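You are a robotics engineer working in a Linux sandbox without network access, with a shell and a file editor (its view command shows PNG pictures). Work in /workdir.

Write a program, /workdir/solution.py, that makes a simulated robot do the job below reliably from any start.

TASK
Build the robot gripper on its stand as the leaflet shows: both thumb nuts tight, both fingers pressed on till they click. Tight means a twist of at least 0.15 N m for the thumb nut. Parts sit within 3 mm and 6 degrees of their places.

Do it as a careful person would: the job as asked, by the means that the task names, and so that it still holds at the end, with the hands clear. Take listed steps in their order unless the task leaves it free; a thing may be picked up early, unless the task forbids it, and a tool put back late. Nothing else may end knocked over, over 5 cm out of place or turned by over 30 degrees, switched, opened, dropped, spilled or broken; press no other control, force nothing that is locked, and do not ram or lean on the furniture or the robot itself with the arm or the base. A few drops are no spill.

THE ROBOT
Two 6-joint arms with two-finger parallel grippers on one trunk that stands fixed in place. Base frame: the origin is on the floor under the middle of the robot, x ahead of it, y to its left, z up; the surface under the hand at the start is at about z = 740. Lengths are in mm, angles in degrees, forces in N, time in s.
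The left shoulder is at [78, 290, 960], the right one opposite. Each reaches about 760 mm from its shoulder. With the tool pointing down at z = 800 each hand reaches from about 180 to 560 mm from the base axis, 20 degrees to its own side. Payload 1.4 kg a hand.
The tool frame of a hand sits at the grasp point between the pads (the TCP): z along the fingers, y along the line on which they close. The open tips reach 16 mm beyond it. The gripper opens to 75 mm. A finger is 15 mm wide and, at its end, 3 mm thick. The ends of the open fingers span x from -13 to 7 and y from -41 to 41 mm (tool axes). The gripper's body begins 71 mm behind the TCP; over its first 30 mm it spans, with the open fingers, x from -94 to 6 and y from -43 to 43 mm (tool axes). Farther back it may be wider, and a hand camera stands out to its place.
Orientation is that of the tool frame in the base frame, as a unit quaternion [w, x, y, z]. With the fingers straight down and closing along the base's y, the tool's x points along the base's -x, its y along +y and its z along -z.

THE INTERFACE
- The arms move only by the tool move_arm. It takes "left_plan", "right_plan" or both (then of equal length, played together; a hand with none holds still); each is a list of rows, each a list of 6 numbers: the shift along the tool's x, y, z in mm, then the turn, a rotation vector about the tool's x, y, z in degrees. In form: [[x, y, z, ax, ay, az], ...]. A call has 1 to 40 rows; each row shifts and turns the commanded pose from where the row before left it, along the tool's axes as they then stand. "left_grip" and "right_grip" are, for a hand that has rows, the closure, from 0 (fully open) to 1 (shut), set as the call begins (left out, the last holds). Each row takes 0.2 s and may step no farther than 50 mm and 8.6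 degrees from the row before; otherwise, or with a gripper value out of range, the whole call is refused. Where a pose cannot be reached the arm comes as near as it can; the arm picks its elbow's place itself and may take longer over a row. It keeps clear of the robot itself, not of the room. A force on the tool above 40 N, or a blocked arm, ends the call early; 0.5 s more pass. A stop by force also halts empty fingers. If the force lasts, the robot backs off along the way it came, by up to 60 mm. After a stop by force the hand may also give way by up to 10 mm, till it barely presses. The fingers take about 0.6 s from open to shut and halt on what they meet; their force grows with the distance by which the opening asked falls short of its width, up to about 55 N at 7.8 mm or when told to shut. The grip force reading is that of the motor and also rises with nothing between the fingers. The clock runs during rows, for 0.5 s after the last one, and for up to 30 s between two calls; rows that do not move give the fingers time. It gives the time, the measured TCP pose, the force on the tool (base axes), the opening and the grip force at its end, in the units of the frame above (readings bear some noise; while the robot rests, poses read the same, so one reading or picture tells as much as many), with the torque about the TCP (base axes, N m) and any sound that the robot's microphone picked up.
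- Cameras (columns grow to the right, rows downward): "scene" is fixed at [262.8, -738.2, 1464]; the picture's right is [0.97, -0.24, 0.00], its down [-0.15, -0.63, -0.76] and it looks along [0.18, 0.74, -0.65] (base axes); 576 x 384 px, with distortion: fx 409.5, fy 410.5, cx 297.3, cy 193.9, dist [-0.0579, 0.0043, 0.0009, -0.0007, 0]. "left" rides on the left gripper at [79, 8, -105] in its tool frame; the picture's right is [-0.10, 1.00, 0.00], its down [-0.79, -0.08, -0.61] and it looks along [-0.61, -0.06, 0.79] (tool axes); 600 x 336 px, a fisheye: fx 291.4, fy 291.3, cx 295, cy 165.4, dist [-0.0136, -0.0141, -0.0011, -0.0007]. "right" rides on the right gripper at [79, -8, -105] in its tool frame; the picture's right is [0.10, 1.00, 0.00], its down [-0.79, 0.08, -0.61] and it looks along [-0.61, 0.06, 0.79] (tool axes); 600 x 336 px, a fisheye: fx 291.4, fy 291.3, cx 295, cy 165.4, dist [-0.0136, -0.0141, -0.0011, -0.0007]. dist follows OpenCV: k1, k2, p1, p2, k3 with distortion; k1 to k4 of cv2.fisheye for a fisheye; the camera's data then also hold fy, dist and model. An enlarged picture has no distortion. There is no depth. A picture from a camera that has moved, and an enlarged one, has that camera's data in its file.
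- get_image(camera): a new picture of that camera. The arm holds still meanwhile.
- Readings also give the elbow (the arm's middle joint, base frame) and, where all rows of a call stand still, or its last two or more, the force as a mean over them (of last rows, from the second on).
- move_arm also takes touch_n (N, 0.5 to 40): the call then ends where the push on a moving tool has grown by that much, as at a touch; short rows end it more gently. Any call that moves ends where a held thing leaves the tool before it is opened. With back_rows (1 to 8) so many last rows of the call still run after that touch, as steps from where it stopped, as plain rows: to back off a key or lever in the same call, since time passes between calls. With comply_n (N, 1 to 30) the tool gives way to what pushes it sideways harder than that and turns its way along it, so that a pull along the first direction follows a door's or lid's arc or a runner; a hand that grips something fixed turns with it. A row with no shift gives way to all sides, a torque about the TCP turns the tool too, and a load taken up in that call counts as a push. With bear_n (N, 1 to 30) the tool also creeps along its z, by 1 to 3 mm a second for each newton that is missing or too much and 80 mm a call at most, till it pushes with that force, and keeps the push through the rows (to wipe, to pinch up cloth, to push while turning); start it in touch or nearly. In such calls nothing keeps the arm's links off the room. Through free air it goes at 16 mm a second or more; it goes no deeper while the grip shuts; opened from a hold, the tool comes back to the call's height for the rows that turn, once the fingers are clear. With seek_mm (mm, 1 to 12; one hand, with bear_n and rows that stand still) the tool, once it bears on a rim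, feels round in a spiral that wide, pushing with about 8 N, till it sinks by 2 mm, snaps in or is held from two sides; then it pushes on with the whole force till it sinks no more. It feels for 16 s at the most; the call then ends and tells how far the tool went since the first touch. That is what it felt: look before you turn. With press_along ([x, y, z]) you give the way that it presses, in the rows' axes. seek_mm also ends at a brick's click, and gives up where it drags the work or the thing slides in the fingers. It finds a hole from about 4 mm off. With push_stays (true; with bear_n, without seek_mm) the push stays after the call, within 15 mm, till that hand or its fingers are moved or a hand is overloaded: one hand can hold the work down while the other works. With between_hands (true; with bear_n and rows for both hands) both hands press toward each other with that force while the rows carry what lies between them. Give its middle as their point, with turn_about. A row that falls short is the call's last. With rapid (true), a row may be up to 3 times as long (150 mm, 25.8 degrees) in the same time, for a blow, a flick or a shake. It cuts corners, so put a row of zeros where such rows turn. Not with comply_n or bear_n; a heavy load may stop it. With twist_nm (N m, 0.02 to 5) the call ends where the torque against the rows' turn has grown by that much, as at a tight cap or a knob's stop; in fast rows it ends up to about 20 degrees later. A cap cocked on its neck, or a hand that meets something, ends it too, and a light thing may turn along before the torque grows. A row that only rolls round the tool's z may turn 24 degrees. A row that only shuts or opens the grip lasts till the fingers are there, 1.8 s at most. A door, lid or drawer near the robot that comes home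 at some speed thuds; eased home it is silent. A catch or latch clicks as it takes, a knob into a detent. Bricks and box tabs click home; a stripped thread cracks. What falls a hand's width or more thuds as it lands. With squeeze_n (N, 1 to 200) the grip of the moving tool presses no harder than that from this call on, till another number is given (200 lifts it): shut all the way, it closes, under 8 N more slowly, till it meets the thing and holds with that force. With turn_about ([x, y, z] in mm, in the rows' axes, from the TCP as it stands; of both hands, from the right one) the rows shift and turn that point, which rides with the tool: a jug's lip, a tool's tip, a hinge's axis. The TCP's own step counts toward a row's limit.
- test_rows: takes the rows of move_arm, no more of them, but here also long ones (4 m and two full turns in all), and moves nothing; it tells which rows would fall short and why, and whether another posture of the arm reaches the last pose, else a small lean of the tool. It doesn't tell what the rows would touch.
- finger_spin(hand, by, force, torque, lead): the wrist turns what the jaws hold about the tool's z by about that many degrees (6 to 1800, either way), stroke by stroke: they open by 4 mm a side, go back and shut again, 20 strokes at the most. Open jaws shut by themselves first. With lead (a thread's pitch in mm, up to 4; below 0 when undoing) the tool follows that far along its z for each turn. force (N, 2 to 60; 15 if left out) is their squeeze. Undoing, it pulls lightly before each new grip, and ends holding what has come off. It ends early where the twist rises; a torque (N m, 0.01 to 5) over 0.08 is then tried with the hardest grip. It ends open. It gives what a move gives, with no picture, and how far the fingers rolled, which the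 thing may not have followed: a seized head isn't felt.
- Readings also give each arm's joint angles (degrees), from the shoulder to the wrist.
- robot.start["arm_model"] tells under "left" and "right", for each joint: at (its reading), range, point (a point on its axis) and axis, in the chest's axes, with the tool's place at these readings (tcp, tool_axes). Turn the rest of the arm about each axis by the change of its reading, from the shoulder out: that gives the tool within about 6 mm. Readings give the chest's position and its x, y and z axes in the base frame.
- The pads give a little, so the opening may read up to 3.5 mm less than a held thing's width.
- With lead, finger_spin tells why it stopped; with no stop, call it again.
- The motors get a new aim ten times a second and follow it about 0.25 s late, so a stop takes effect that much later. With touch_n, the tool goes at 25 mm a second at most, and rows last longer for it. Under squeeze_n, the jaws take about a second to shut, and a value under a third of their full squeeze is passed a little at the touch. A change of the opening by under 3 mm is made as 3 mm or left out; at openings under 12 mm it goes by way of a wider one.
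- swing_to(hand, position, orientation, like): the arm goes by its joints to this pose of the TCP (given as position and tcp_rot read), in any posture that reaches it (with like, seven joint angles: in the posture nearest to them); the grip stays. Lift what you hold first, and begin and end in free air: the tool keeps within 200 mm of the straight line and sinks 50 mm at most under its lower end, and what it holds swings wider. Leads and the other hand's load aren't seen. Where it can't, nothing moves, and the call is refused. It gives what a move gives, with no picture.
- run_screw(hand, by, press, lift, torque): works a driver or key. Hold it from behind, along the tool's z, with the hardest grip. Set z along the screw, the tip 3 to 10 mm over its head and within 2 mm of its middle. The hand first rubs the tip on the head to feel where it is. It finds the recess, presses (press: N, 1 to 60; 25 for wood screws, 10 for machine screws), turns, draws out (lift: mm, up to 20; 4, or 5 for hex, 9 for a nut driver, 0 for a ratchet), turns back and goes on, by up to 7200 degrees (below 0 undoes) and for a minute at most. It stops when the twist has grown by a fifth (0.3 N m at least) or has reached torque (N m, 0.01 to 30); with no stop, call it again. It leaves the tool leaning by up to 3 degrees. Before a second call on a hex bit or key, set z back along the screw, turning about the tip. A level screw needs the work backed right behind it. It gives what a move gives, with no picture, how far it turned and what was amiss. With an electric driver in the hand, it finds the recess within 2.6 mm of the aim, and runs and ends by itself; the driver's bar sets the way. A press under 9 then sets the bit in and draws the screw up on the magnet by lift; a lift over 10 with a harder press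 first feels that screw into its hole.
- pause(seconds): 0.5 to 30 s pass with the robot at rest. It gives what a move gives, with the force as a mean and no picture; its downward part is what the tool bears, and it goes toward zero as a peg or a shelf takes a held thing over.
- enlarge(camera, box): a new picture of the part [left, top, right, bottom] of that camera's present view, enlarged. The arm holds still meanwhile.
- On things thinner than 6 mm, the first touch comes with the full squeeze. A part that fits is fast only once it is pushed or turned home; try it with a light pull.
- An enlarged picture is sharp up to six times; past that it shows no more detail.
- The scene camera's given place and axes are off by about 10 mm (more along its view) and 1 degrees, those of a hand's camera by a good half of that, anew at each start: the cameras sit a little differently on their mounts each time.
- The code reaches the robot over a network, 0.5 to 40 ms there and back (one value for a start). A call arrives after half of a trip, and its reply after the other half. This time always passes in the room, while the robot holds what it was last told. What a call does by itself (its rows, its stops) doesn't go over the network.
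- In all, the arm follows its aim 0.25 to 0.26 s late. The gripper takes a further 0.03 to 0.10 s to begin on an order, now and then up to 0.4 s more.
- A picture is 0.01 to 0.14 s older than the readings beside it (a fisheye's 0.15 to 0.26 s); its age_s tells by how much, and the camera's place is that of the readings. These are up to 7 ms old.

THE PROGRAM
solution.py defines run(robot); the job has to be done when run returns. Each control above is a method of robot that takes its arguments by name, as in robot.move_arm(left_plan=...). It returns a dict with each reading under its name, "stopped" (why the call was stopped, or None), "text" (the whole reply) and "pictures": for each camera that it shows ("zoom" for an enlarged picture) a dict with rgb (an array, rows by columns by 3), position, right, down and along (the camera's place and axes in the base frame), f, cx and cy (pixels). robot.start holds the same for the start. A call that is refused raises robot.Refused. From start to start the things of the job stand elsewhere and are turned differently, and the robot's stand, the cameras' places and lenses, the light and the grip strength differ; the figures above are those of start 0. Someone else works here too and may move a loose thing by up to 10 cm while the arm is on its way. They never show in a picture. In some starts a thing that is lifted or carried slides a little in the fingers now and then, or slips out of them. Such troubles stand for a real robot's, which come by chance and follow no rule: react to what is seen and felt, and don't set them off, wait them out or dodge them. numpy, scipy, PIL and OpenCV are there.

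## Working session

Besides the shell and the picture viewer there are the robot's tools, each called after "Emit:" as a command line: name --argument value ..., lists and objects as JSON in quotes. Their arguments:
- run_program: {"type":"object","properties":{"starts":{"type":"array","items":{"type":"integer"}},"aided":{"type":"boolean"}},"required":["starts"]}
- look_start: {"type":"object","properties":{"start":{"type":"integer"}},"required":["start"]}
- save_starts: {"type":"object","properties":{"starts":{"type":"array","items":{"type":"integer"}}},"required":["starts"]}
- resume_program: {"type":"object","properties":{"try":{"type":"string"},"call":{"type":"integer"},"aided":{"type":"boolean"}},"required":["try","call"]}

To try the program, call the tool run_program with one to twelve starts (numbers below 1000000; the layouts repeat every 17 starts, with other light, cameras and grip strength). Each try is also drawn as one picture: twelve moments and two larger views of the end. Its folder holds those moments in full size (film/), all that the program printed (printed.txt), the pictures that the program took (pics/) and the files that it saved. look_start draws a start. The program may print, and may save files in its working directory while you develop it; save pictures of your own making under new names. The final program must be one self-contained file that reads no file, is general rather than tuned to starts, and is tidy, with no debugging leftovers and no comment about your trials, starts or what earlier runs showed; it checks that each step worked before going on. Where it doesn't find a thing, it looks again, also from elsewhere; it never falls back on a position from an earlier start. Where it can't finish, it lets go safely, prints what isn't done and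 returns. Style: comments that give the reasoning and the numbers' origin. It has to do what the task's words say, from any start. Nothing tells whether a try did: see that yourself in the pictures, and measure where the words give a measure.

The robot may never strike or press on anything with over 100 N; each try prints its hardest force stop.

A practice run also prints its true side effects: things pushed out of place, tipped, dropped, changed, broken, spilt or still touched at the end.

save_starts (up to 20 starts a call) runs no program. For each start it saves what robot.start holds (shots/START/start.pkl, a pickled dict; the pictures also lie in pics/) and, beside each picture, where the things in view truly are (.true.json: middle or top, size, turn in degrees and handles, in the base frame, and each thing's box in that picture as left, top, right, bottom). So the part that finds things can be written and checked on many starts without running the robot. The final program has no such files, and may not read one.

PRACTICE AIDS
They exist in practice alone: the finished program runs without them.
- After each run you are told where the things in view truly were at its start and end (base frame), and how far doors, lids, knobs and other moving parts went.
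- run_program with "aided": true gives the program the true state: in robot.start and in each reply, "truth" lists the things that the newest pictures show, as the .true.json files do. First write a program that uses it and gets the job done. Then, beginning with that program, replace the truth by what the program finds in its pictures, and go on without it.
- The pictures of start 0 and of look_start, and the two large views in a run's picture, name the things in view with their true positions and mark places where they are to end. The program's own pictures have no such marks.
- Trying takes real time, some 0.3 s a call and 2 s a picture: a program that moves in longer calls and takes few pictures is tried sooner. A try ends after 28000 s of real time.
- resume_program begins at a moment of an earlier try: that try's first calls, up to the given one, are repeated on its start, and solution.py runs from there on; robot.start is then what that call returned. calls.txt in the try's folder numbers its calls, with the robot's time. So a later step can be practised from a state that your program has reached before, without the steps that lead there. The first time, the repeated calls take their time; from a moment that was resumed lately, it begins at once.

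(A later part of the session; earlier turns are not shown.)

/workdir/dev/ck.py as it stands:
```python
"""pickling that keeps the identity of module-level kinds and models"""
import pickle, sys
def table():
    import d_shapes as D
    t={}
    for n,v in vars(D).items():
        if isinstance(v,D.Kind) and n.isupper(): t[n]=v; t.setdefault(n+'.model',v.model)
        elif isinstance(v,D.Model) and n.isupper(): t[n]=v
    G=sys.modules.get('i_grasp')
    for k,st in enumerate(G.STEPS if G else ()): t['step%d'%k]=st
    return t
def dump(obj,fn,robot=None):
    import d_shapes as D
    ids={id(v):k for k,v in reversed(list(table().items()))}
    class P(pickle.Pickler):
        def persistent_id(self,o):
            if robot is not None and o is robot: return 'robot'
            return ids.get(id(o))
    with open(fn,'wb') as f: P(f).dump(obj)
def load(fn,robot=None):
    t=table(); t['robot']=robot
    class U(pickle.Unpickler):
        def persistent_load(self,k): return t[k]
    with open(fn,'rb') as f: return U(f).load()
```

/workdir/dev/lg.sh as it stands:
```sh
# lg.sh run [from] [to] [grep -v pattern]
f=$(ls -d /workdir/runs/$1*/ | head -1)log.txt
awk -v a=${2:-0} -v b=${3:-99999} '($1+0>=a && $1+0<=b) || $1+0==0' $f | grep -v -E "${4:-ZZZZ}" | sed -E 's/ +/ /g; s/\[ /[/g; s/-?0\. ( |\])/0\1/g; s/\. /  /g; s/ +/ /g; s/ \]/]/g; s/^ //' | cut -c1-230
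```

```bash
cd /workdir; sh dev/lg.sh 042_start103 196 259 'nudge|guesses|gate|at grip|hover' | cut -c1-170; sh dev/lg.sh 042_start110 230 249 'nudge|guesses|gate'| cut -c1-170; python dev/kv.py 042_start110 238-249 cols=3 size=450
```

```text
199 287.6 observe [shel:225/0.76 stand:137/0.56 moto:52/0.40 shel:244/0.71 stand:955/0.72 moto:36/0.33] [0.1 -0.1 -0 -0.3 0.1 0.3]
203 290.1 observe [shel:222/0.77 stand:143/0.56 moto:67/0.46 shel:247/0.74 stand:931/0.71 moto:38/0.36] [0.1 -0 0.1 0 0 0]
204 291.8 dip to -2.00 [0.69 -0.66 1.45 -0.1 -0.14 0.01] [5.4 -5.4 -1.6]
206 291.8 observe [shel:218/0.82 stand:152/0.69 moto:66/0.49 driv:53/0.45 shel:256/0.75 stand:657/0.76 capa:44/0.62 moto:60/0.48] [0.1 -0.1 -0 0.3 -0.1 -0.1]
206 291.8 down [-0.01 0.06 0.32 -0.18 0.24 -0.15]
211 295.7 observe [shel:138/0.73 stand:421/0.58 moto:125/0.57 driv:79/0.53 shel:318/0.69 stand:709/0.72 capa:46/0.71 moto:104/0.46 driv:57/0.28] [0 -0.6 1.2 -0.2 2.6 0]
211 295.7 SEATED shell [-1.06 -0.04 1.26 -0.18 2.58 0] 0.60
211 295.7 checkpoint 4 cpu 54.35
211 295.7 plan deck@[269, 279, 748]/0.81 12.45 [[l [269 279.] 56 10 0.60] [l [380 170.] 56 10 0.43] [l [380 170.] 56 30 1.23] [l seat 56 30 3.19]]
217 306.1 shut 55.80 56.00 31.60
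219 307.8 in hand 0.68 [0.41 -0.15 0.32 0.06 0.17 0.29] 55.80
219 307.8 plan deck@[270, 280, 748]/0.81 11.60 [[l [380 170.] 56 9 0.19] [l [380 170.] 56 30 1.23] [l seat 56 30 3.19]]
221 310.4 in hand 0.63 [-0.04 0.07 0.1 -0.18 -0.12 -0.01] 55.80
225 315.8 plan deck@[380, 170, 748]/0.81 4.41 [[l [380 170.] 56 30 1.23] [l seat 56 30 3.19]]
231 323.4 shut 55.80 56.00 31.80
233 325.2 in hand 0.66 [-0.1 -0.09 0.04 0.21 -0.31 -0.17] 55.80
233 325.2 plan deck@[380, 170, 748]/0.81 2.93 [[l seat 56 30 2.93]]
234 328.0 watcher True 3913 200 351.65 0.23 -0.16
237 334.3 in hand 0.50 [0.08 -0.05 0 -0.11 0.06 0.05] 55.80
238 334.3 observe [deck:562/0.70 stand:110/0.59 driv:30/0.44] [0 -0 -0 0 0 0.]
242 336.4 observe [deck:556/0.71 stand:120/0.45 deck:457/0.69 stand:542/0.71 capa:52/0.61 moto:71/0.61 driv:43/0.24 shel:233/0.30] [0 0 -0 -0.2 0 0.1]
250 343.4 observe [deck:555/0.71 stand:113/0.50 driv:31/0.36 deck:456/0.68 stand:551/0.73 capa:48/0.62 moto:65/0.63 driv:44/0.21 shel:227/0.30] [-0 0 -0 0 -0 -0.]
251 345.3 dip to 25.40 [0.56 0.84 23.18 0.53 0.27 0.07] [9.6 -7.9 -2.3]
252 347.0 dip to -2.00 [0.1 0.1 0.13 0.02 -0.09 0.28] [0.8 -0.2 1.6]
254 347.0 observe [deck:531/0.71 stand:130/0.37 shel:54/0.69 deck:408/0.71 stand:438/0.79 shel:206/0.29] [0.1 0 0.1 0.1 0 -0.1]
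254 347.0 down [0.72 -0.01 0.1 0 0 0.32]
259 350.7 observe [deck:387/0.79 stand:147/0.64 moto:26/0.67 deck:558/0.81 stand:440/0.79 shel:182/0.18] [-0.2 0.9 0.4 0.1 -0.3 0.3]
259 350.7 SEATED deck [0.69 -0.4 0.39 0.09 -0.24 0.33] 0.74
259 350.7 checkpoint 5 cpu 58.58
259 350.7 plan pinion@[225, -97, 749]/0.66 4.04 [[r [225 -97.] 14 10 2.39] [r seat 14 10 1.65]]
234 338.0 observe [shel:251/0.84 stand:431/0.74 driv:83/0.61 moto:121/0.47 shel:242/0.46 stand:852/0.60] [0.1 -0.1 0.5 -0.2 0.2 0.1]
236 340.8 dip to -2.00 [-0 -1.03 0.37 -0.03 0.44 0] [6.9 -5.2 -0.6]
238 340.8 observe [shel:252/0.82 stand:462/0.67 driv:86/0.62 moto:107/0.45 shel:247/0.60 stand:657/0.74 capa:39/0.46] [0.2 0.1 0.1 -0.3 0.3 0.1]
238 340.8 down [0.25 -0.53 -0.09 0.26 0.16 0.02]
243 344.7 observe [shel:173/0.86 stand:753/0.63 driv:87/0.54 moto:140/0.51 shel:295/0.71 stand:666/0.72 capa:40/0.44 driv:47/0.38 moto:97/0.33] [-0.8 0.2 1.1 -0 2.6 0]
243 344.7 SEATED shell [-2.06 -0.76 1.15 -0.04 2.57 0.02] 0.56
247 355.1 watcher True 4489 200 318.24 0.45 0.14
249 355.1 observe [shel:263/0.77 stand:691/0.71 capa:50/0.49 driv:60/0.36 moto:115/0.44 shel:189/0.85 stand:571/0.73 moto:62/0.60] [-0.1 0.5 0.3 0.1 -0.5 0]
249 355.1 SEATED shell [-0.02 -0.54 0.3 0.1 -0.63 0.09] 0.78
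249 355.1 checkpoint 4 cpu 69.06
249 355.1 plan deck@[309, 395, 748]/0.68 2.57 [[l [309 395.] 56 10 0.27] [l seat 56 10 2.31]]
6
```

View /workdir/tmp/m.png

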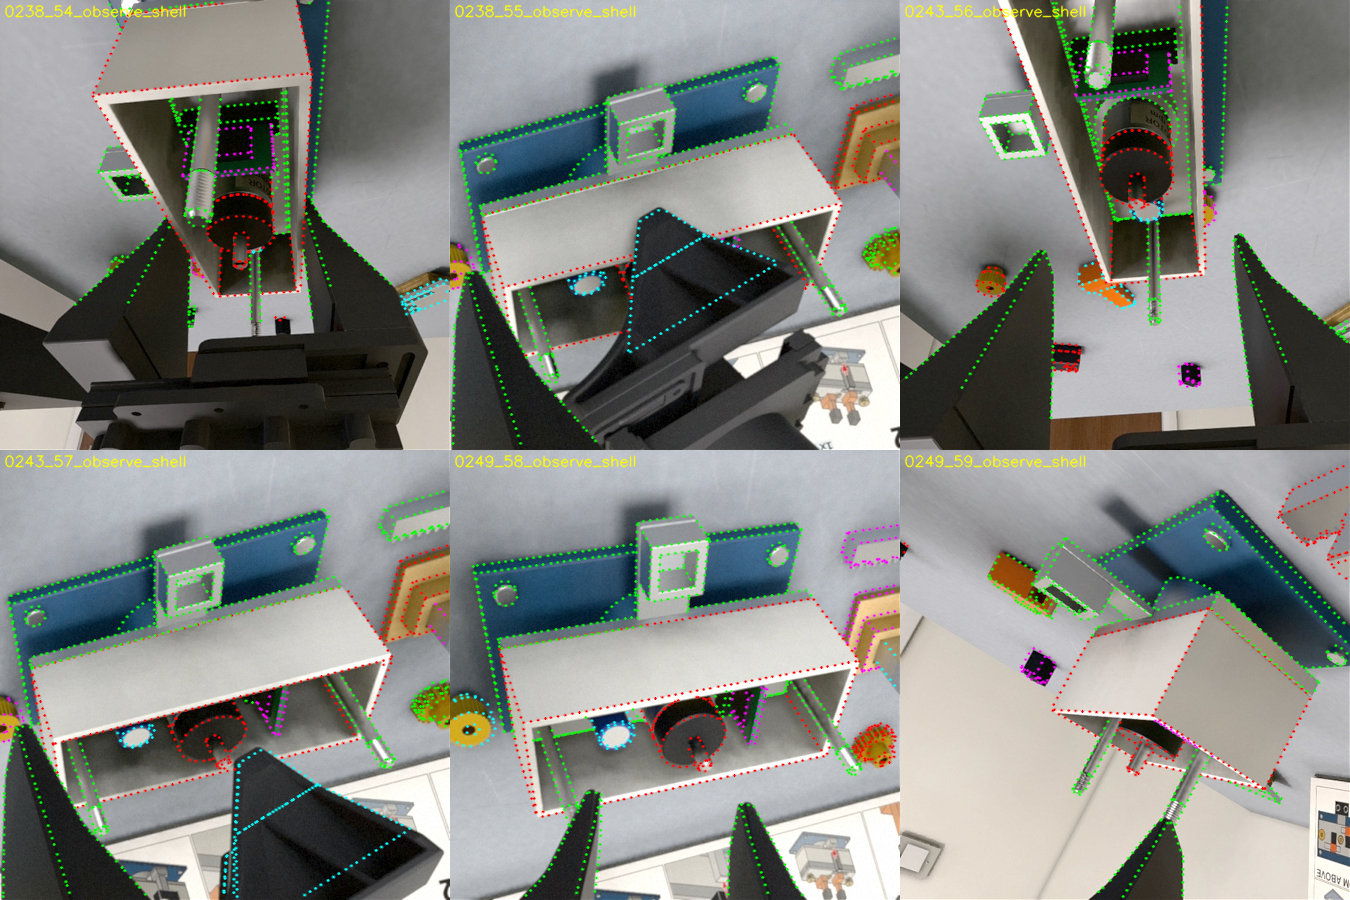

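```bash
cd /workdir; wc -l src/*.py dev/*.py; cat dev/cfg.json; cat solution.py
```

```text
   274 src/a_geom.py
   226 src/b_fit.py
   107 src/c_chain.py
   179 src/d_shapes.py
    18 src/devlog.py
   281 src/e_arm.py
   234 src/f_space.py
   182 src/g_look.py
   289 src/h_find.py
   310 src/i_grasp.py
   482 src/j_work.py
    91 src/k_screw.py
   197 src/l_main.py
    11 dev/absoff.py
    13 dev/build.py
    66 dev/calan.py
    42 dev/calan2.py
    20 dev/calan3.py
    27 dev/calan4.py
    27 dev/calan5.py
    40 dev/calan6.py
    18 dev/calan7.py
    18 dev/camfit.py
    15 dev/chk.py
    24 dev/ck.py
     3 dev/cu.py
    14 dev/da.py
    28 dev/dettest.py
    39 dev/devrun.py
     5 dev/ed.py
    47 dev/exp1.py
    18 dev/far.py
    22 dev/kv.py
    88 dev/lib0.py
    32 dev/lib1.py
    15 dev/mont.py
    14 dev/nud.py
    23 dev/nud2.py
    23 dev/padfit.py
    21 dev/plantest.py
    83 dev/pm.py
    12 dev/pz.py
    22 dev/rackfit.py
    18 dev/sv.py
    30 dev/tints.py
    17 dev/tries.py
    51 dev/viz.py
    19 dev/wrap.py
    14 dev/wt.py
  3849 total
{"resume":null,"until":17}
import sys; sys.path[:0]=['/workdir/src','/workdir/dev']
from devrun import run
```

```bash
cd /workdir; cat src/j_work.py | head -420
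```

```text
from i_grasp import *


# ----------------------------------------------------------------------------------------------
# Taking parts up and setting them down.
# ----------------------------------------------------------------------------------------------

SQUEEZE = 35  # N: holds the heaviest part at any lean, and is far from crushing any


class Handler(Planner):
    def __init__(self, robot):
        super().__init__(robot)
        self.last_seen = None  # where a part went missing

    def locate(self, arm, thing, W, reach, spread):
        """A close picture of a part that lies near W: its pose by that picture, and how likely that is."""
        model = thing.model
        picture = arm.picture(apply(W, model.middle), model.radius + reach + 6)
        hiders, back = self.hiders(picture, [thing]), inv(picture.pose)
        middle = apply(back @ W, model.middle)
        change, _ = best_shift(picture, [(model, back @ W)], reach * picture.f / middle[2], hiders, coarse=4)
        slid = on_plane(picture, picture.pixels(apply(change, middle)), apply(W, model.middle)[2])
        W, result = settle(picture, model, shift(*slid - apply(W, model.middle)) @ W, hiders, spread, (14, 7, 3))
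        KEEP('locate ' + thing.kind.name, picture, [(model, back @ W)] + hiders)  # dev
        return W, result.share * likeness(picture, model, back @ W, hiders)[0]

    def grip(self, thing, h, site):
        """Shut the jaws on a part. It is looked at on the way down and again between the jaws, as it may have
        been moved. Gives its pose in the tool's frame in case the jaws have not squared it."""
        arm, true_hold, width = site.arm, site.holds.tools[h], site.holds.widths[h]
        part, tool, opening = site.choice(h)
        hold, closing = inv(thing.pose) @ tool, (inv(thing.pose) @ part @ true_hold)[:3, 1]
        self.travel(arm, arm.chain.joints(tool @ shift(0, 0, -STANDOFF)), opening, rest=0)
        arm.find_aim()
        W, likely = self.locate(arm, thing, thing.pose, 10, [4, 4, 2, 0.7, 0.7, 5])
        LOG(' hover', likely, delta_of(inv(thing.pose) @ W))  # dev
        if likely < 0.22:
            self.lose(thing, "the %s is not where it was")
        # The picture gives the part against the hand, so the arm is corrected rather than the table's height.
        arm.chain = arm.chain.moved(shift(0, 0, thing.middle()[2] - apply(W, thing.model.middle)[2]))
        thing.pose = self.level(thing, W)
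        arm.glide(thing.pose @ hold, 16, rest=2)
        for attempt in range(3):
            if arm.lost_aim:
                raise Halt("the %s hand met something" % arm.side)
            W, likely = self.locate(arm, thing, thing.pose, 5, [2, 2, 1, 0.5, 0.5, 3])
            if likely < 0.17:
                self.lose(thing, "the %s is not where it was")
            thing.pose = self.level(thing, W)
            now, goal = arm.tool(), thing.pose @ hold
            miss = delta_of(inv(now) @ goal)
            LOG(' at grip', likely, miss)  # dev
            if attempt == 2 or (np.abs(miss) < [2, 1.3, 2, 4, 6, 4]).all():
                break
            arm.nudge(now[:3, 3], (miss.reshape(2, 3) @ now[:3, :3].T).ravel(), np.repeat([0.7, 2.0], 3))
        arm.wait(6, opening=0, squeeze_n=SQUEEZE)
        LOG(' shut', arm.width, width, arm.reply[arm.side + '_grasp_force'])  # dev
        if abs(arm.width - width + 1.2) > 3.5:
            arm.wait(2, opening)
            raise Halt("the %s hand missed the %s" % (arm.side, thing.kind.name))
        # The jaws have centred the part, and squared it with their faces unless friction has kept it askew.
        askew = inv(arm.tool()) @ thing.pose
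        square = about(PINCH, np.r_[0, 0, 0, np.degrees(np.cross(askew[:3, :3] @ closing, Y))]) @ askew
        square, askew = (shift(0, -apply(G @ hold, PINCH)[1], 0) @ G for G in (square, askew))
        arm.held, arm.span, self.fresh_grip = (thing, square), width, True
        return askew

    def fetch(self, thing, h, site):
        """Take a part up."""
        askew = self.grip(thing, h, site)
        self.lift(site.arm, 28)
        site.arm.forget_fix()
        self.weigh_up(site.arm, [askew] if site.skewed[site.checked[h][0]] else [])

    def lift(self, arm, height):
        """Raise a hand straight up, as far toward a height as it can go."""
        for up in np.linspace(height, 0, 5)[:-1]:
            if arm.margin(arm.chain.joints(shift(0, 0, up) @ arm.tool())) > 1:
                return arm.glide(shift(0, 0, up) @ arm.tool(), 9, rest=2)

    def level(self, thing, W):
        """A measured pose, with the height and the lean that the part is known to have. A round part
        that stands upright keeps its heading, too."""
        round_one = not thing.kind.period and abs(thing.pose[2, 2]) > 0.9
        level = pose(rot_z(0 if round_one else heading(W @ inv(thing.pose)))) @ thing.pose
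        return shift(*(apply(W, thing.model.middle) - apply(level, thing.model.middle)) * [1, 1, 0]) @ level

    def nearest_turn(self, kind, A, B):
        """Of the turns that leave a part as it is, the one that brings B nearest to A."""
        M = A[:2, :3] @ B[:2, :3].T
        angle = np.degrees(np.arctan2(M[1, 0] - M[0, 1], M[0, 0] + M[1, 1]))
        return pose(rot_z(angle - wrap(angle, kind.period) if kind.period else angle))

    def weigh_up(self, arm, others=()):
        """Measure how a part sits in the jaws. It can have slid along them and swung about their axis."""
        self.check_hold(arm)
        thing, G = arm.held
        model = thing.model
        picture = arm.picture(apply(arm.tool() @ G, model.middle), model.radius + 14)
        hiders, eye = self.hiders(picture, [thing]), inv(arm.mount())
        best = 0.0, G
        swung = [about(PINCH, [0, 0, 0, 0, swing, 0]) @ G for swing in range(-48, 49, 8)]
        for guesses, reach in (([G, *others], 3), (swung, 12)):
            slid = []
            for guess in guesses:
                T = eye @ guess
                change, score = best_shift(picture, [(model, T)], reach * picture.f / 140, hiders, coarse=4)
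                moved = inv(eye)[:3, :3] @ (apply(change @ T, model.middle) - apply(T, model.middle))
                slid.append((score, shift(*moved * [1, 0, 1]) @ guess))
            for _, guess in sorted(slid, key=lambda s: -s[0])[:3]:
                result = fit([(picture, model, hiders)], lambda v: [eye @ about(PINCH, v) @ guess], [reach / 3, 0.8, reach / 3, 2, 4, 2])
                found = about(PINCH, result.values) @ guess
                score = result.share * likeness(picture, model, eye @ found, hiders)[0] * (1 if reach == 3 else 0.85)
                best = max(best, (score, found), key=lambda b: b[0])
            if best[0] > 0.4:
                break
        LOG(' in hand', best[0], delta_of(shift(*-PINCH) @ best[1] @ inv(G) @ shift(*PINCH)), arm.width)  # dev
        KEEP('hand ' + thing.kind.name, picture, [(model, eye @ best[1])] + hiders)  # dev
        if best[0] > 0.2:
            arm.held = thing, best[1]

    def check_hold(self, arm):
        """Jaws that have shut further than the part's width allows have lost it."""
        if arm.width < arm.span - min(5, 0.85 * arm.span):
            thing, G = arm.held
            thing.pose, arm.held = arm.tool() @ G, None
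            self.lose(thing, "the %s slipped from the jaws")

    def lose(self, thing, why):
        """Take a part off the map; it has to be looked for before the work goes on."""
        self.things = [t for t in self.things if t is not thing]
        self.last_seen = thing.middle()
        raise Halt(why % thing.kind.name)

    def retreat(self, arm):
        """Draw an open hand away, upward or backward, whichever leaves more air."""
        start, ways = arm.tool(), []
        for share in (0.0, 0.5, 1.0):
            way = unit(share * -start[:3, 2] + (1 - share) * Z)
            for length in (60, 40, 20):
                line = [shift(*way * s) @ start for s in np.linspace(0, length, 6)[1:]]
                if arm.margin(arm.chain.joints(line[-1])) > 1:
                    gaps = [self.hand_gap(T, arm.width) for T in line]
                    ways.append((min(min(gaps), 5) + 0.05 * gaps[-1], line[-1]))
                    break
        if ways:
            arm.glide(max(ways, key=lambda w: w[0])[1], 14, rest=1)

    def set_down(self, arm, part, opening):
        """Put the part in hand on the table and let go."""
        thing = arm.held[0]
        self.travel(arm, arm.chain.joints(shift(0, 0, 28) @ part @ inv(arm.held[1])), rest=0)
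        self.weigh_up(arm)
        tool = part @ inv(arm.held[1])
        tool = shift(0, 0, max(0.0, self.table + 1 - apply(tool, hand_corners(opening))[:, 2].min())) @ tool
        # 2 mm more than the arm's model asks for makes sure that it touches; the arm gives way.
        arm.glide(shift(0, 0, -2) @ tool, 9, free=False)
        self.check_hold(arm)
        arm.relax()
        arm.wait(2, opening)
        arm.held, thing.pose = None, part
        self.retreat(arm)


# ----------------------------------------------------------------------------------------------
# Fitting parts. The hand's own camera and the other hand's watch the part and its seat from two
# sides, which takes the arm's errors out and gives the depth that one camera lacks.
# ----------------------------------------------------------------------------------------------

GATE = 3.0  # a part is lined up this high over its rim


class Fitter(Handler):
    pictures = ()  # the newest ones of the assembly

    def assembly(self, skip=()):
        return [t for t in self.things if (t.built or t is self.stand) and t not in skip]

    def sees(self, arm, point):
        """Whether a point lies in the part of a camera's view that its jaws leave free."""
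        x, y, z = apply(inv(arm.camera()), point)
        return abs(x) < 0.5 * z and -0.45 * z < y < 0.03 * z and z < 480

    def post_watcher(self, arm, tools, thing, part, anew=False):
        """Put the other hand where its camera sees a part at its rim, across the working camera's view;
        anew: from another side than it does now."""
        watcher = self.other(arm)
        foot = thing.model.skin()[thing.model.skin()[:, 2] < 10]
        marks = apply(part, foot[self.random.choice(len(foot), 40)])
        focus, busy = marks.mean(0), [arm.chain.joints(T) for T in tools]
        q, eyes = self.viewpoints(watcher, focus, (200, 460), (12, 50), aside=(-20, 20), above=(4, 22), count=8000)
        if self.sees(watcher, focus):
            q, eyes = np.vstack([q, watcher.joints()]), np.vstack([eyes, watcher.camera()[:3, 3]])
        across = unit(focus - eyes) @ unit(focus - (tools[0] @ arm.mount())[:3, 3])
        costs = 5 * across ** 2 + norm(focus - eyes) / 150 + 0.3 * self.effort(watcher, q)
        costs += 12 * anew * np.maximum(unit(focus - eyes) @ unit(focus - watcher.camera()[:3, 3]) - 0.6, 0)
        hand = hand_model(round(arm.width))
        balls, radii = arm_balls(arm, busy[0])[np.r_[2:9, -2, -1], None], BALL_RADII[np.r_[2:9, -2, -1], None]

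        def hidden(eye):
            rays = marks - eye
            share = np.clip(((balls - eye) * rays).sum(-1) / (rays * rays).sum(-1), 0, 1)
            lost = (norm(eye + share[..., None] * rays - balls) < radii).any(0)
            lost |= hand.hit(apply(inv(tools[0]), eye), rays @ tools[0][:3, :3])[0] < 0.99
            return (lost | self.hidden(eye, marks)).mean()

        apart = np.min([self.arms_gap(watcher, q, b) for b in busy], 0) > 40
        apart &= (watcher.chain.tool(q)[:, 2, :3] @ hand_corners(OPEN).T).min(1) + watcher.chain.tool(q)[:, 2, 3] > self.table + 45
        picks = np.flatnonzero(apart)[np.argsort(costs[apart])[:200]]
        costs = np.array([costs[k] + 6 * hidden(eyes[k]) for k in picks])
        watcher.forget_fix()
        found = self.go_first(watcher, q[picks], costs)
        LOG(' watcher', found, len(q), len(picks), norm(focus - watcher.camera()[:3, 3]), hidden(watcher.camera()[:3, 3]), unit(focus - watcher.camera()[:3, 3]) @ unit(focus - (tools[0] @ arm.mount())[:3, 3]))  # dev
        return [watcher] if found else []

    def watch_with_both(self, thing):
        """Point both cameras at a part of the assembly, from different sides."""
        first, second = sorted(self.arms, key=lambda arm: norm(thing.middle() - arm.chain.foot))
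        first.forget_fix()
        if not self.look_at(first, thing.middle(), 60, (230, 330), (25, 55)):
            raise Halt("no view of the %s" % thing.kind.name)
        return [first] + self.post_watcher(first, [first.tool()], thing, thing.pose)

    def under(self, step):
        """The parts that rock and slide together under a step's part, from the lowest up."""
        return self.under(step.on) + [self.placed[step.on]] if step.on and step.on.kind in LOOSE else []

    def observe(self, arms, thing, step, slip=1.0, margin=12):
        """Fit the assembly and a part to a picture from each of the arms. This corrects the arms for the
        time being, the part's pose (in the jaws, if it is held), and that of the loose parts under it.
        slip scales how far the part may have moved."""
        rim, group = apply(step.seat(self), [0, 0, step.rim]), self.under(step)
        reach = np.vstack([apply(self.where(thing), thing.model.corners), rim - 15, rim + 15]
                          + [t.middle() for t in group[1:]])
        centre = (reach.min(0) + reach.max(0)) / 2
        self.pictures = [arm.picture(centre, norm(reach - centre).max() + margin) for arm in arms]
        for picture in self.pictures:
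            if not picture.arm.fixed:
                back = inv(picture.pose)
                solids = [(t.model, back @ t.pose) for t in self.assembly([thing])]
                change, _ = best_shift(picture, solids, 7 * picture.f / norm(apply(back, centre)),
                                       self.hiders(picture, self.assembly([thing])), coarse=4)
                picture.arm.chain = picture.arm.chain.moved(shift(*centre - apply(picture.pose @ change @ back, centre)))
                picture.pose = picture.arm.camera()
        score, weakest = self.refit(thing, group, centre, slip, {})
        if weakest < 0.4:
            self.refit(thing, group, centre, slip, {**self.seek([thing], 12, [0]), **self.seek(group, 5, [0, -4, 4, -8, 8])}, 1.1 * score)

    def where(self, thing):
        holder = self.holder(thing)
        return holder.tool() @ holder.held[1] if holder else thing.pose

    def seek(self, things, reach, leans):
        """New poses for things that have moved together by more than a fit can follow: up to reach mm,
        after a lean about the first one's x axis."""
        views, found = [(picture, self.hiders(picture, things)) for picture in self.pictures], []
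        for angle in leans if things else ():
            rock = self.where(things[0]) @ pose(rot_x(angle)) @ inv(self.where(things[0]))
            moved, score = best_place(views, [(t.model, rock @ self.where(t)) for t in things], reach)
            found.append((score, {t: shift(*moved) @ rock @ self.where(t) for t in things}))
        return max(found, key=lambda f: f[0], default=(0, {}))[1]

    def refit(self, thing, group, centre, slip, guesses, to_beat=-1.0):
        """The fit for observe(), from the known poses or from guesses. It is adopted if its count of matched
        edge points beats a number. Gives that count, and the worst share of a part that is well in view."""
        arms, holder = [picture.arm for picture in self.pictures], self.holder(thing)
        start = {t: guesses.get(t, self.where(t)) for t in [thing] + group}
        steady = [t for t in self.assembly([thing]) if t.kind not in LOOSE]
        owners = list(product(range(len(arms)), [thing] + group[-1:] + steady))
        terms = [(self.pictures[k], t.model, self.hiders(self.pictures[k], [t])) for k, t in owners]
        spread = [([0.7] * 3 + [0.1] * 3) if arm.fixed else ([2.5] * 3 + [0.4] * 3) for arm in arms]
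        spread += [slip * np.array([1.5, 0.5, 1.5, 1, 2, 1] if holder else [1, 1, 1, 2, 2, 2])]
        spread += [[1.2, 0.6, 0.3, 2, 1, 1.5]] if group else []
        tool, n = holder and holder.tool(), len(arms)

        def changes(v):
            fixes = [about(centre, six) for six in v.reshape(-1, 6)[:n]]
            if holder:
                moved = {thing: fixes[arms.index(holder)] @ tool @ about(PINCH, v[6 * n:]) @ inv(tool) @ start[thing]}
            else:
                moved = {thing: about(apply(start[thing], thing.model.middle), v[6 * n:]) @ start[thing]}
            moved.update({t: start[group[0]] @ delta(v[-6:]) @ inv(start[group[0]]) @ start[t] for t in group})
            return fixes, moved

        def places(v):
            fixes, moved = changes(v)
            backs = [inv(fix @ picture.pose) for fix, picture in zip(fixes, self.pictures)]
            return [backs[k] @ moved.get(t, t.pose) for k, t in owners]

        result = fit(terms, places, np.concatenate(spread), (16, 8, 3), 6.0)
        own = [(count, share) for (_, t), count, share in zip(owners, result.counts, result.shares) if t in start]
        score = sum(count * share for count, share in own)
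        LOG('  observe' if to_beat < 0 else '  resought %.0f/%.0f' % (score, to_beat), ['%s:%d/%.2f' % (t.kind.name[:4] if t.kind else 'stand', c, s) for (_, t), c, s in zip(owners, result.counts, result.shares) if c > 25], result.values[6 * n:].round(1))  # dev
        if score > to_beat:
            fixes, moved = changes(result.values)
            for k, picture in enumerate(self.pictures): KEEP('observe ' + thing.kind.name, picture, [(t.model, T) for (j, t), T in zip(owners, places(result.values)) if j == k] + self.hiders(picture, [t for _, t in owners]))  # dev
            for picture, arm, fix in zip(self.pictures, arms, fixes):
                arm.chain, arm.fixed = arm.chain.moved(fix), True
                picture.pose = arm.camera()
            for t, W in moved.items():
                t.pose = W
            if holder:
                holder.held = thing, inv(holder.tool()) @ thing.pose
        return score, min([share for count, share in own if count > 40], default=1.0)

    def best_guess(self, thing, guesses):
        """Of some poses of a part, the one that the newest pictures bear out best after a fit, and how well."""
        terms = [(picture, thing.model, self.hiders(picture, [thing])) for picture in self.pictures]
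        found = []
        for W in guesses:
            seen = lambda v: [inv(picture.pose) @ about(apply(W, thing.model.middle), v) @ W for picture in self.pictures]
            result = fit(terms, seen, [1.2, 1.2, 1.2, 2.5, 2.5, 2.5], (10, 5, 3))
            tinted = [likeness(picture, thing.model, T, hiders)[0] for (picture, _, hiders), T in zip(terms, seen(result.values))]
            score = np.dot(result.counts, np.multiply(result.shares, tinted)) / (sum(result.counts) + 10)
            found.append((self.pictures[0].pose @ seen(result.values)[0], score))
        LOG('  guesses', [f[1] for f in found])  # dev
        return max(enumerate(found), key=lambda f: f[1][1] * (1.15 if f[0] == 0 else 1))[1]

    def offset(self, thing, step):
        """The seat, turned as the part is, and the part's miss: shift of its foot and turn, in base axes."""
        W, seat = self.where(thing), step.seat(self)
        seat = seat @ self.nearest_turn(thing.kind, inv(seat) @ W, np.eye(4))
        return seat, np.r_[W[:3, 3] - seat[:3, 3], turn_of(W[:3, :3] @ seat[:3, :3].T)]

    def line_up(self, arm, cameras, step):
        """Bring the part in hand to the gate. From there it is dipped in by the shoulder alone, as other
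        joints would first have to cross their dead bands; the gate lies where that arc begins."""
        thing = arm.held[0]
        length = max(np.abs(thing.model.corners[:, :2]).max(), 1)
        tolerance = np.array([0.4 * step.play] * 2 + [1.2] + [min(1.0, 35 / length)] * 2
                             + [np.degrees(0.4 * step.play / length) if thing.kind.period else 2])
        seen, nudges = False, 0
        for attempt in range(16):
            seat, miss = self.offset(thing, step)
            point = seat[:3, 3] + miss[:3]
            arc = arm.chain.jacobian(arm.joints(), point)[:3, 1]
            up = unit(seat[:3, 2])
            miss[:3] -= step.rim * up + arc / arc[2] * np.clip(miss[2] - step.rim, GATE - 0.7, GATE + 2.5)
            LOG('  gate', miss)  # dev
            if norm(miss[:3]) > 6 or norm(miss[3:]) > 5:
                arm.glide(about(point, -miss + [0, 0, 1.5, 0, 0, 0]) @ arm.tool(), 12, rest=1)
                arm.relax()
                seen = False
            elif not seen:
                self.observe(cameras, thing, step)
                seen = True
            elif (np.abs(miss) < (1.2 + 0.08 * attempt) * tolerance).all() or not arm.nudge(point, -miss, tolerance):
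                if nudges < 1:
                    break
                seen, nudges = False, -2
            else:
                nudges += 1
            self.check_hold(arm)

    def dip(self, arm, step, height):
        """Lower the part in hand from the gate to a height over its seat. Gives the height that it reached."""
        thing = arm.held[0]
        seat, miss = self.offset(thing, step)
        q, path = arm.joints(), []
        if miss[2] > step.rim:
            fall = arm.chain.jacobian(q, seat[:3, 3] + miss[:3])[2, 1]
            path = list(q + np.outer([0.4, 0.7, 1], [0, (step.rim - 2 - miss[2]) / fall, 0, 0, 0, 0]))
        goal = seat @ shift(0, 0, height) @ inv(arm.held[1])
        start = arm.chain.tool(path[-1]) if path else arm.tool()
        arm.follow(np.vstack(path + [arm.straight(goal, start)]), free=False)
        self.check_hold(arm)
        LOG('  dip to', height, self.offset(thing, step)[1], arm.force)  # dev
        return self.offset(thing, step)[1][2]

    def press(self, arm, cameras, step):
        """Push the part in hand home: a finger till it snaps, any other part till it is down."""
        thing, seat = arm.held[0], step.seat(self)
        point = apply(seat, step.socket)
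        for force in (14, 20, 26, 32) if step.click else (6, 12):
            if arm.snapped if step.click else self.offset(thing, step)[1][2] < 1.0:
                break
            arm.wait(1, squeeze_n=200)
            arm.push(point, -force * Z)
            arm.relax(2)
            self.check_hold(arm)
            self.observe(cameras, thing, step)
            LOG('  pressed', force, arm.snapped, self.offset(thing, step)[1])  # dev
            if arm.lost_aim:
                arm.find_aim()

    def slide(self, step, finger):
        """How far a finger, and with it its rack, lies from its place along the rack's channel, as a shift."""
        along = self.stand.pose[:3, 0]
        return along * (along @ (apply(self.where(finger), step.socket) - apply(step.nominal(self), step.socket)))

    def slide_back(self, arm, cameras, step):
        """A rack slides easily in its channel. Move it back to its place by the finger that is fast on it."""
        rack, finger = self.placed[step.on], arm.held[0]
        for _ in range(4):
            miss = self.slide(step, finger)
            LOG('  rack off by', miss)  # dev
            if norm(miss) < 1.0:
                break
            before = self.where(finger)
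            arm.glide(shift(*-miss) @ arm.tool(), 3, free=False)
            arm.relax()
            rack.pose = shift(*unit(miss) * (unit(miss) @ (self.where(finger) - before)[:3, 3])) @ rack.pose
            self.observe(cameras, finger, step)

    def insert(self, arm, cameras, step, drop, tries):
        """Line the part in hand up and lower it; tells whether it has passed its rim."""
        thing = arm.held[0]
        for _ in range(tries):
            self.line_up(arm, cameras, step)
            trial = max(drop - 2, step.rim - 10)
            height = self.dip(arm, step, trial)
            if height < trial + 3.5 and trial > drop - 2:
                self.dip(arm, step, drop - 2)
            self.observe(cameras, thing, step)
            height = self.offset(thing, step)[1][2]
            LOG(' down', self.offset(thing, step)[1])  # dev
            if height < max(drop + 1.5, step.rim - 4):
                return True
            if arm.lost_aim:
```

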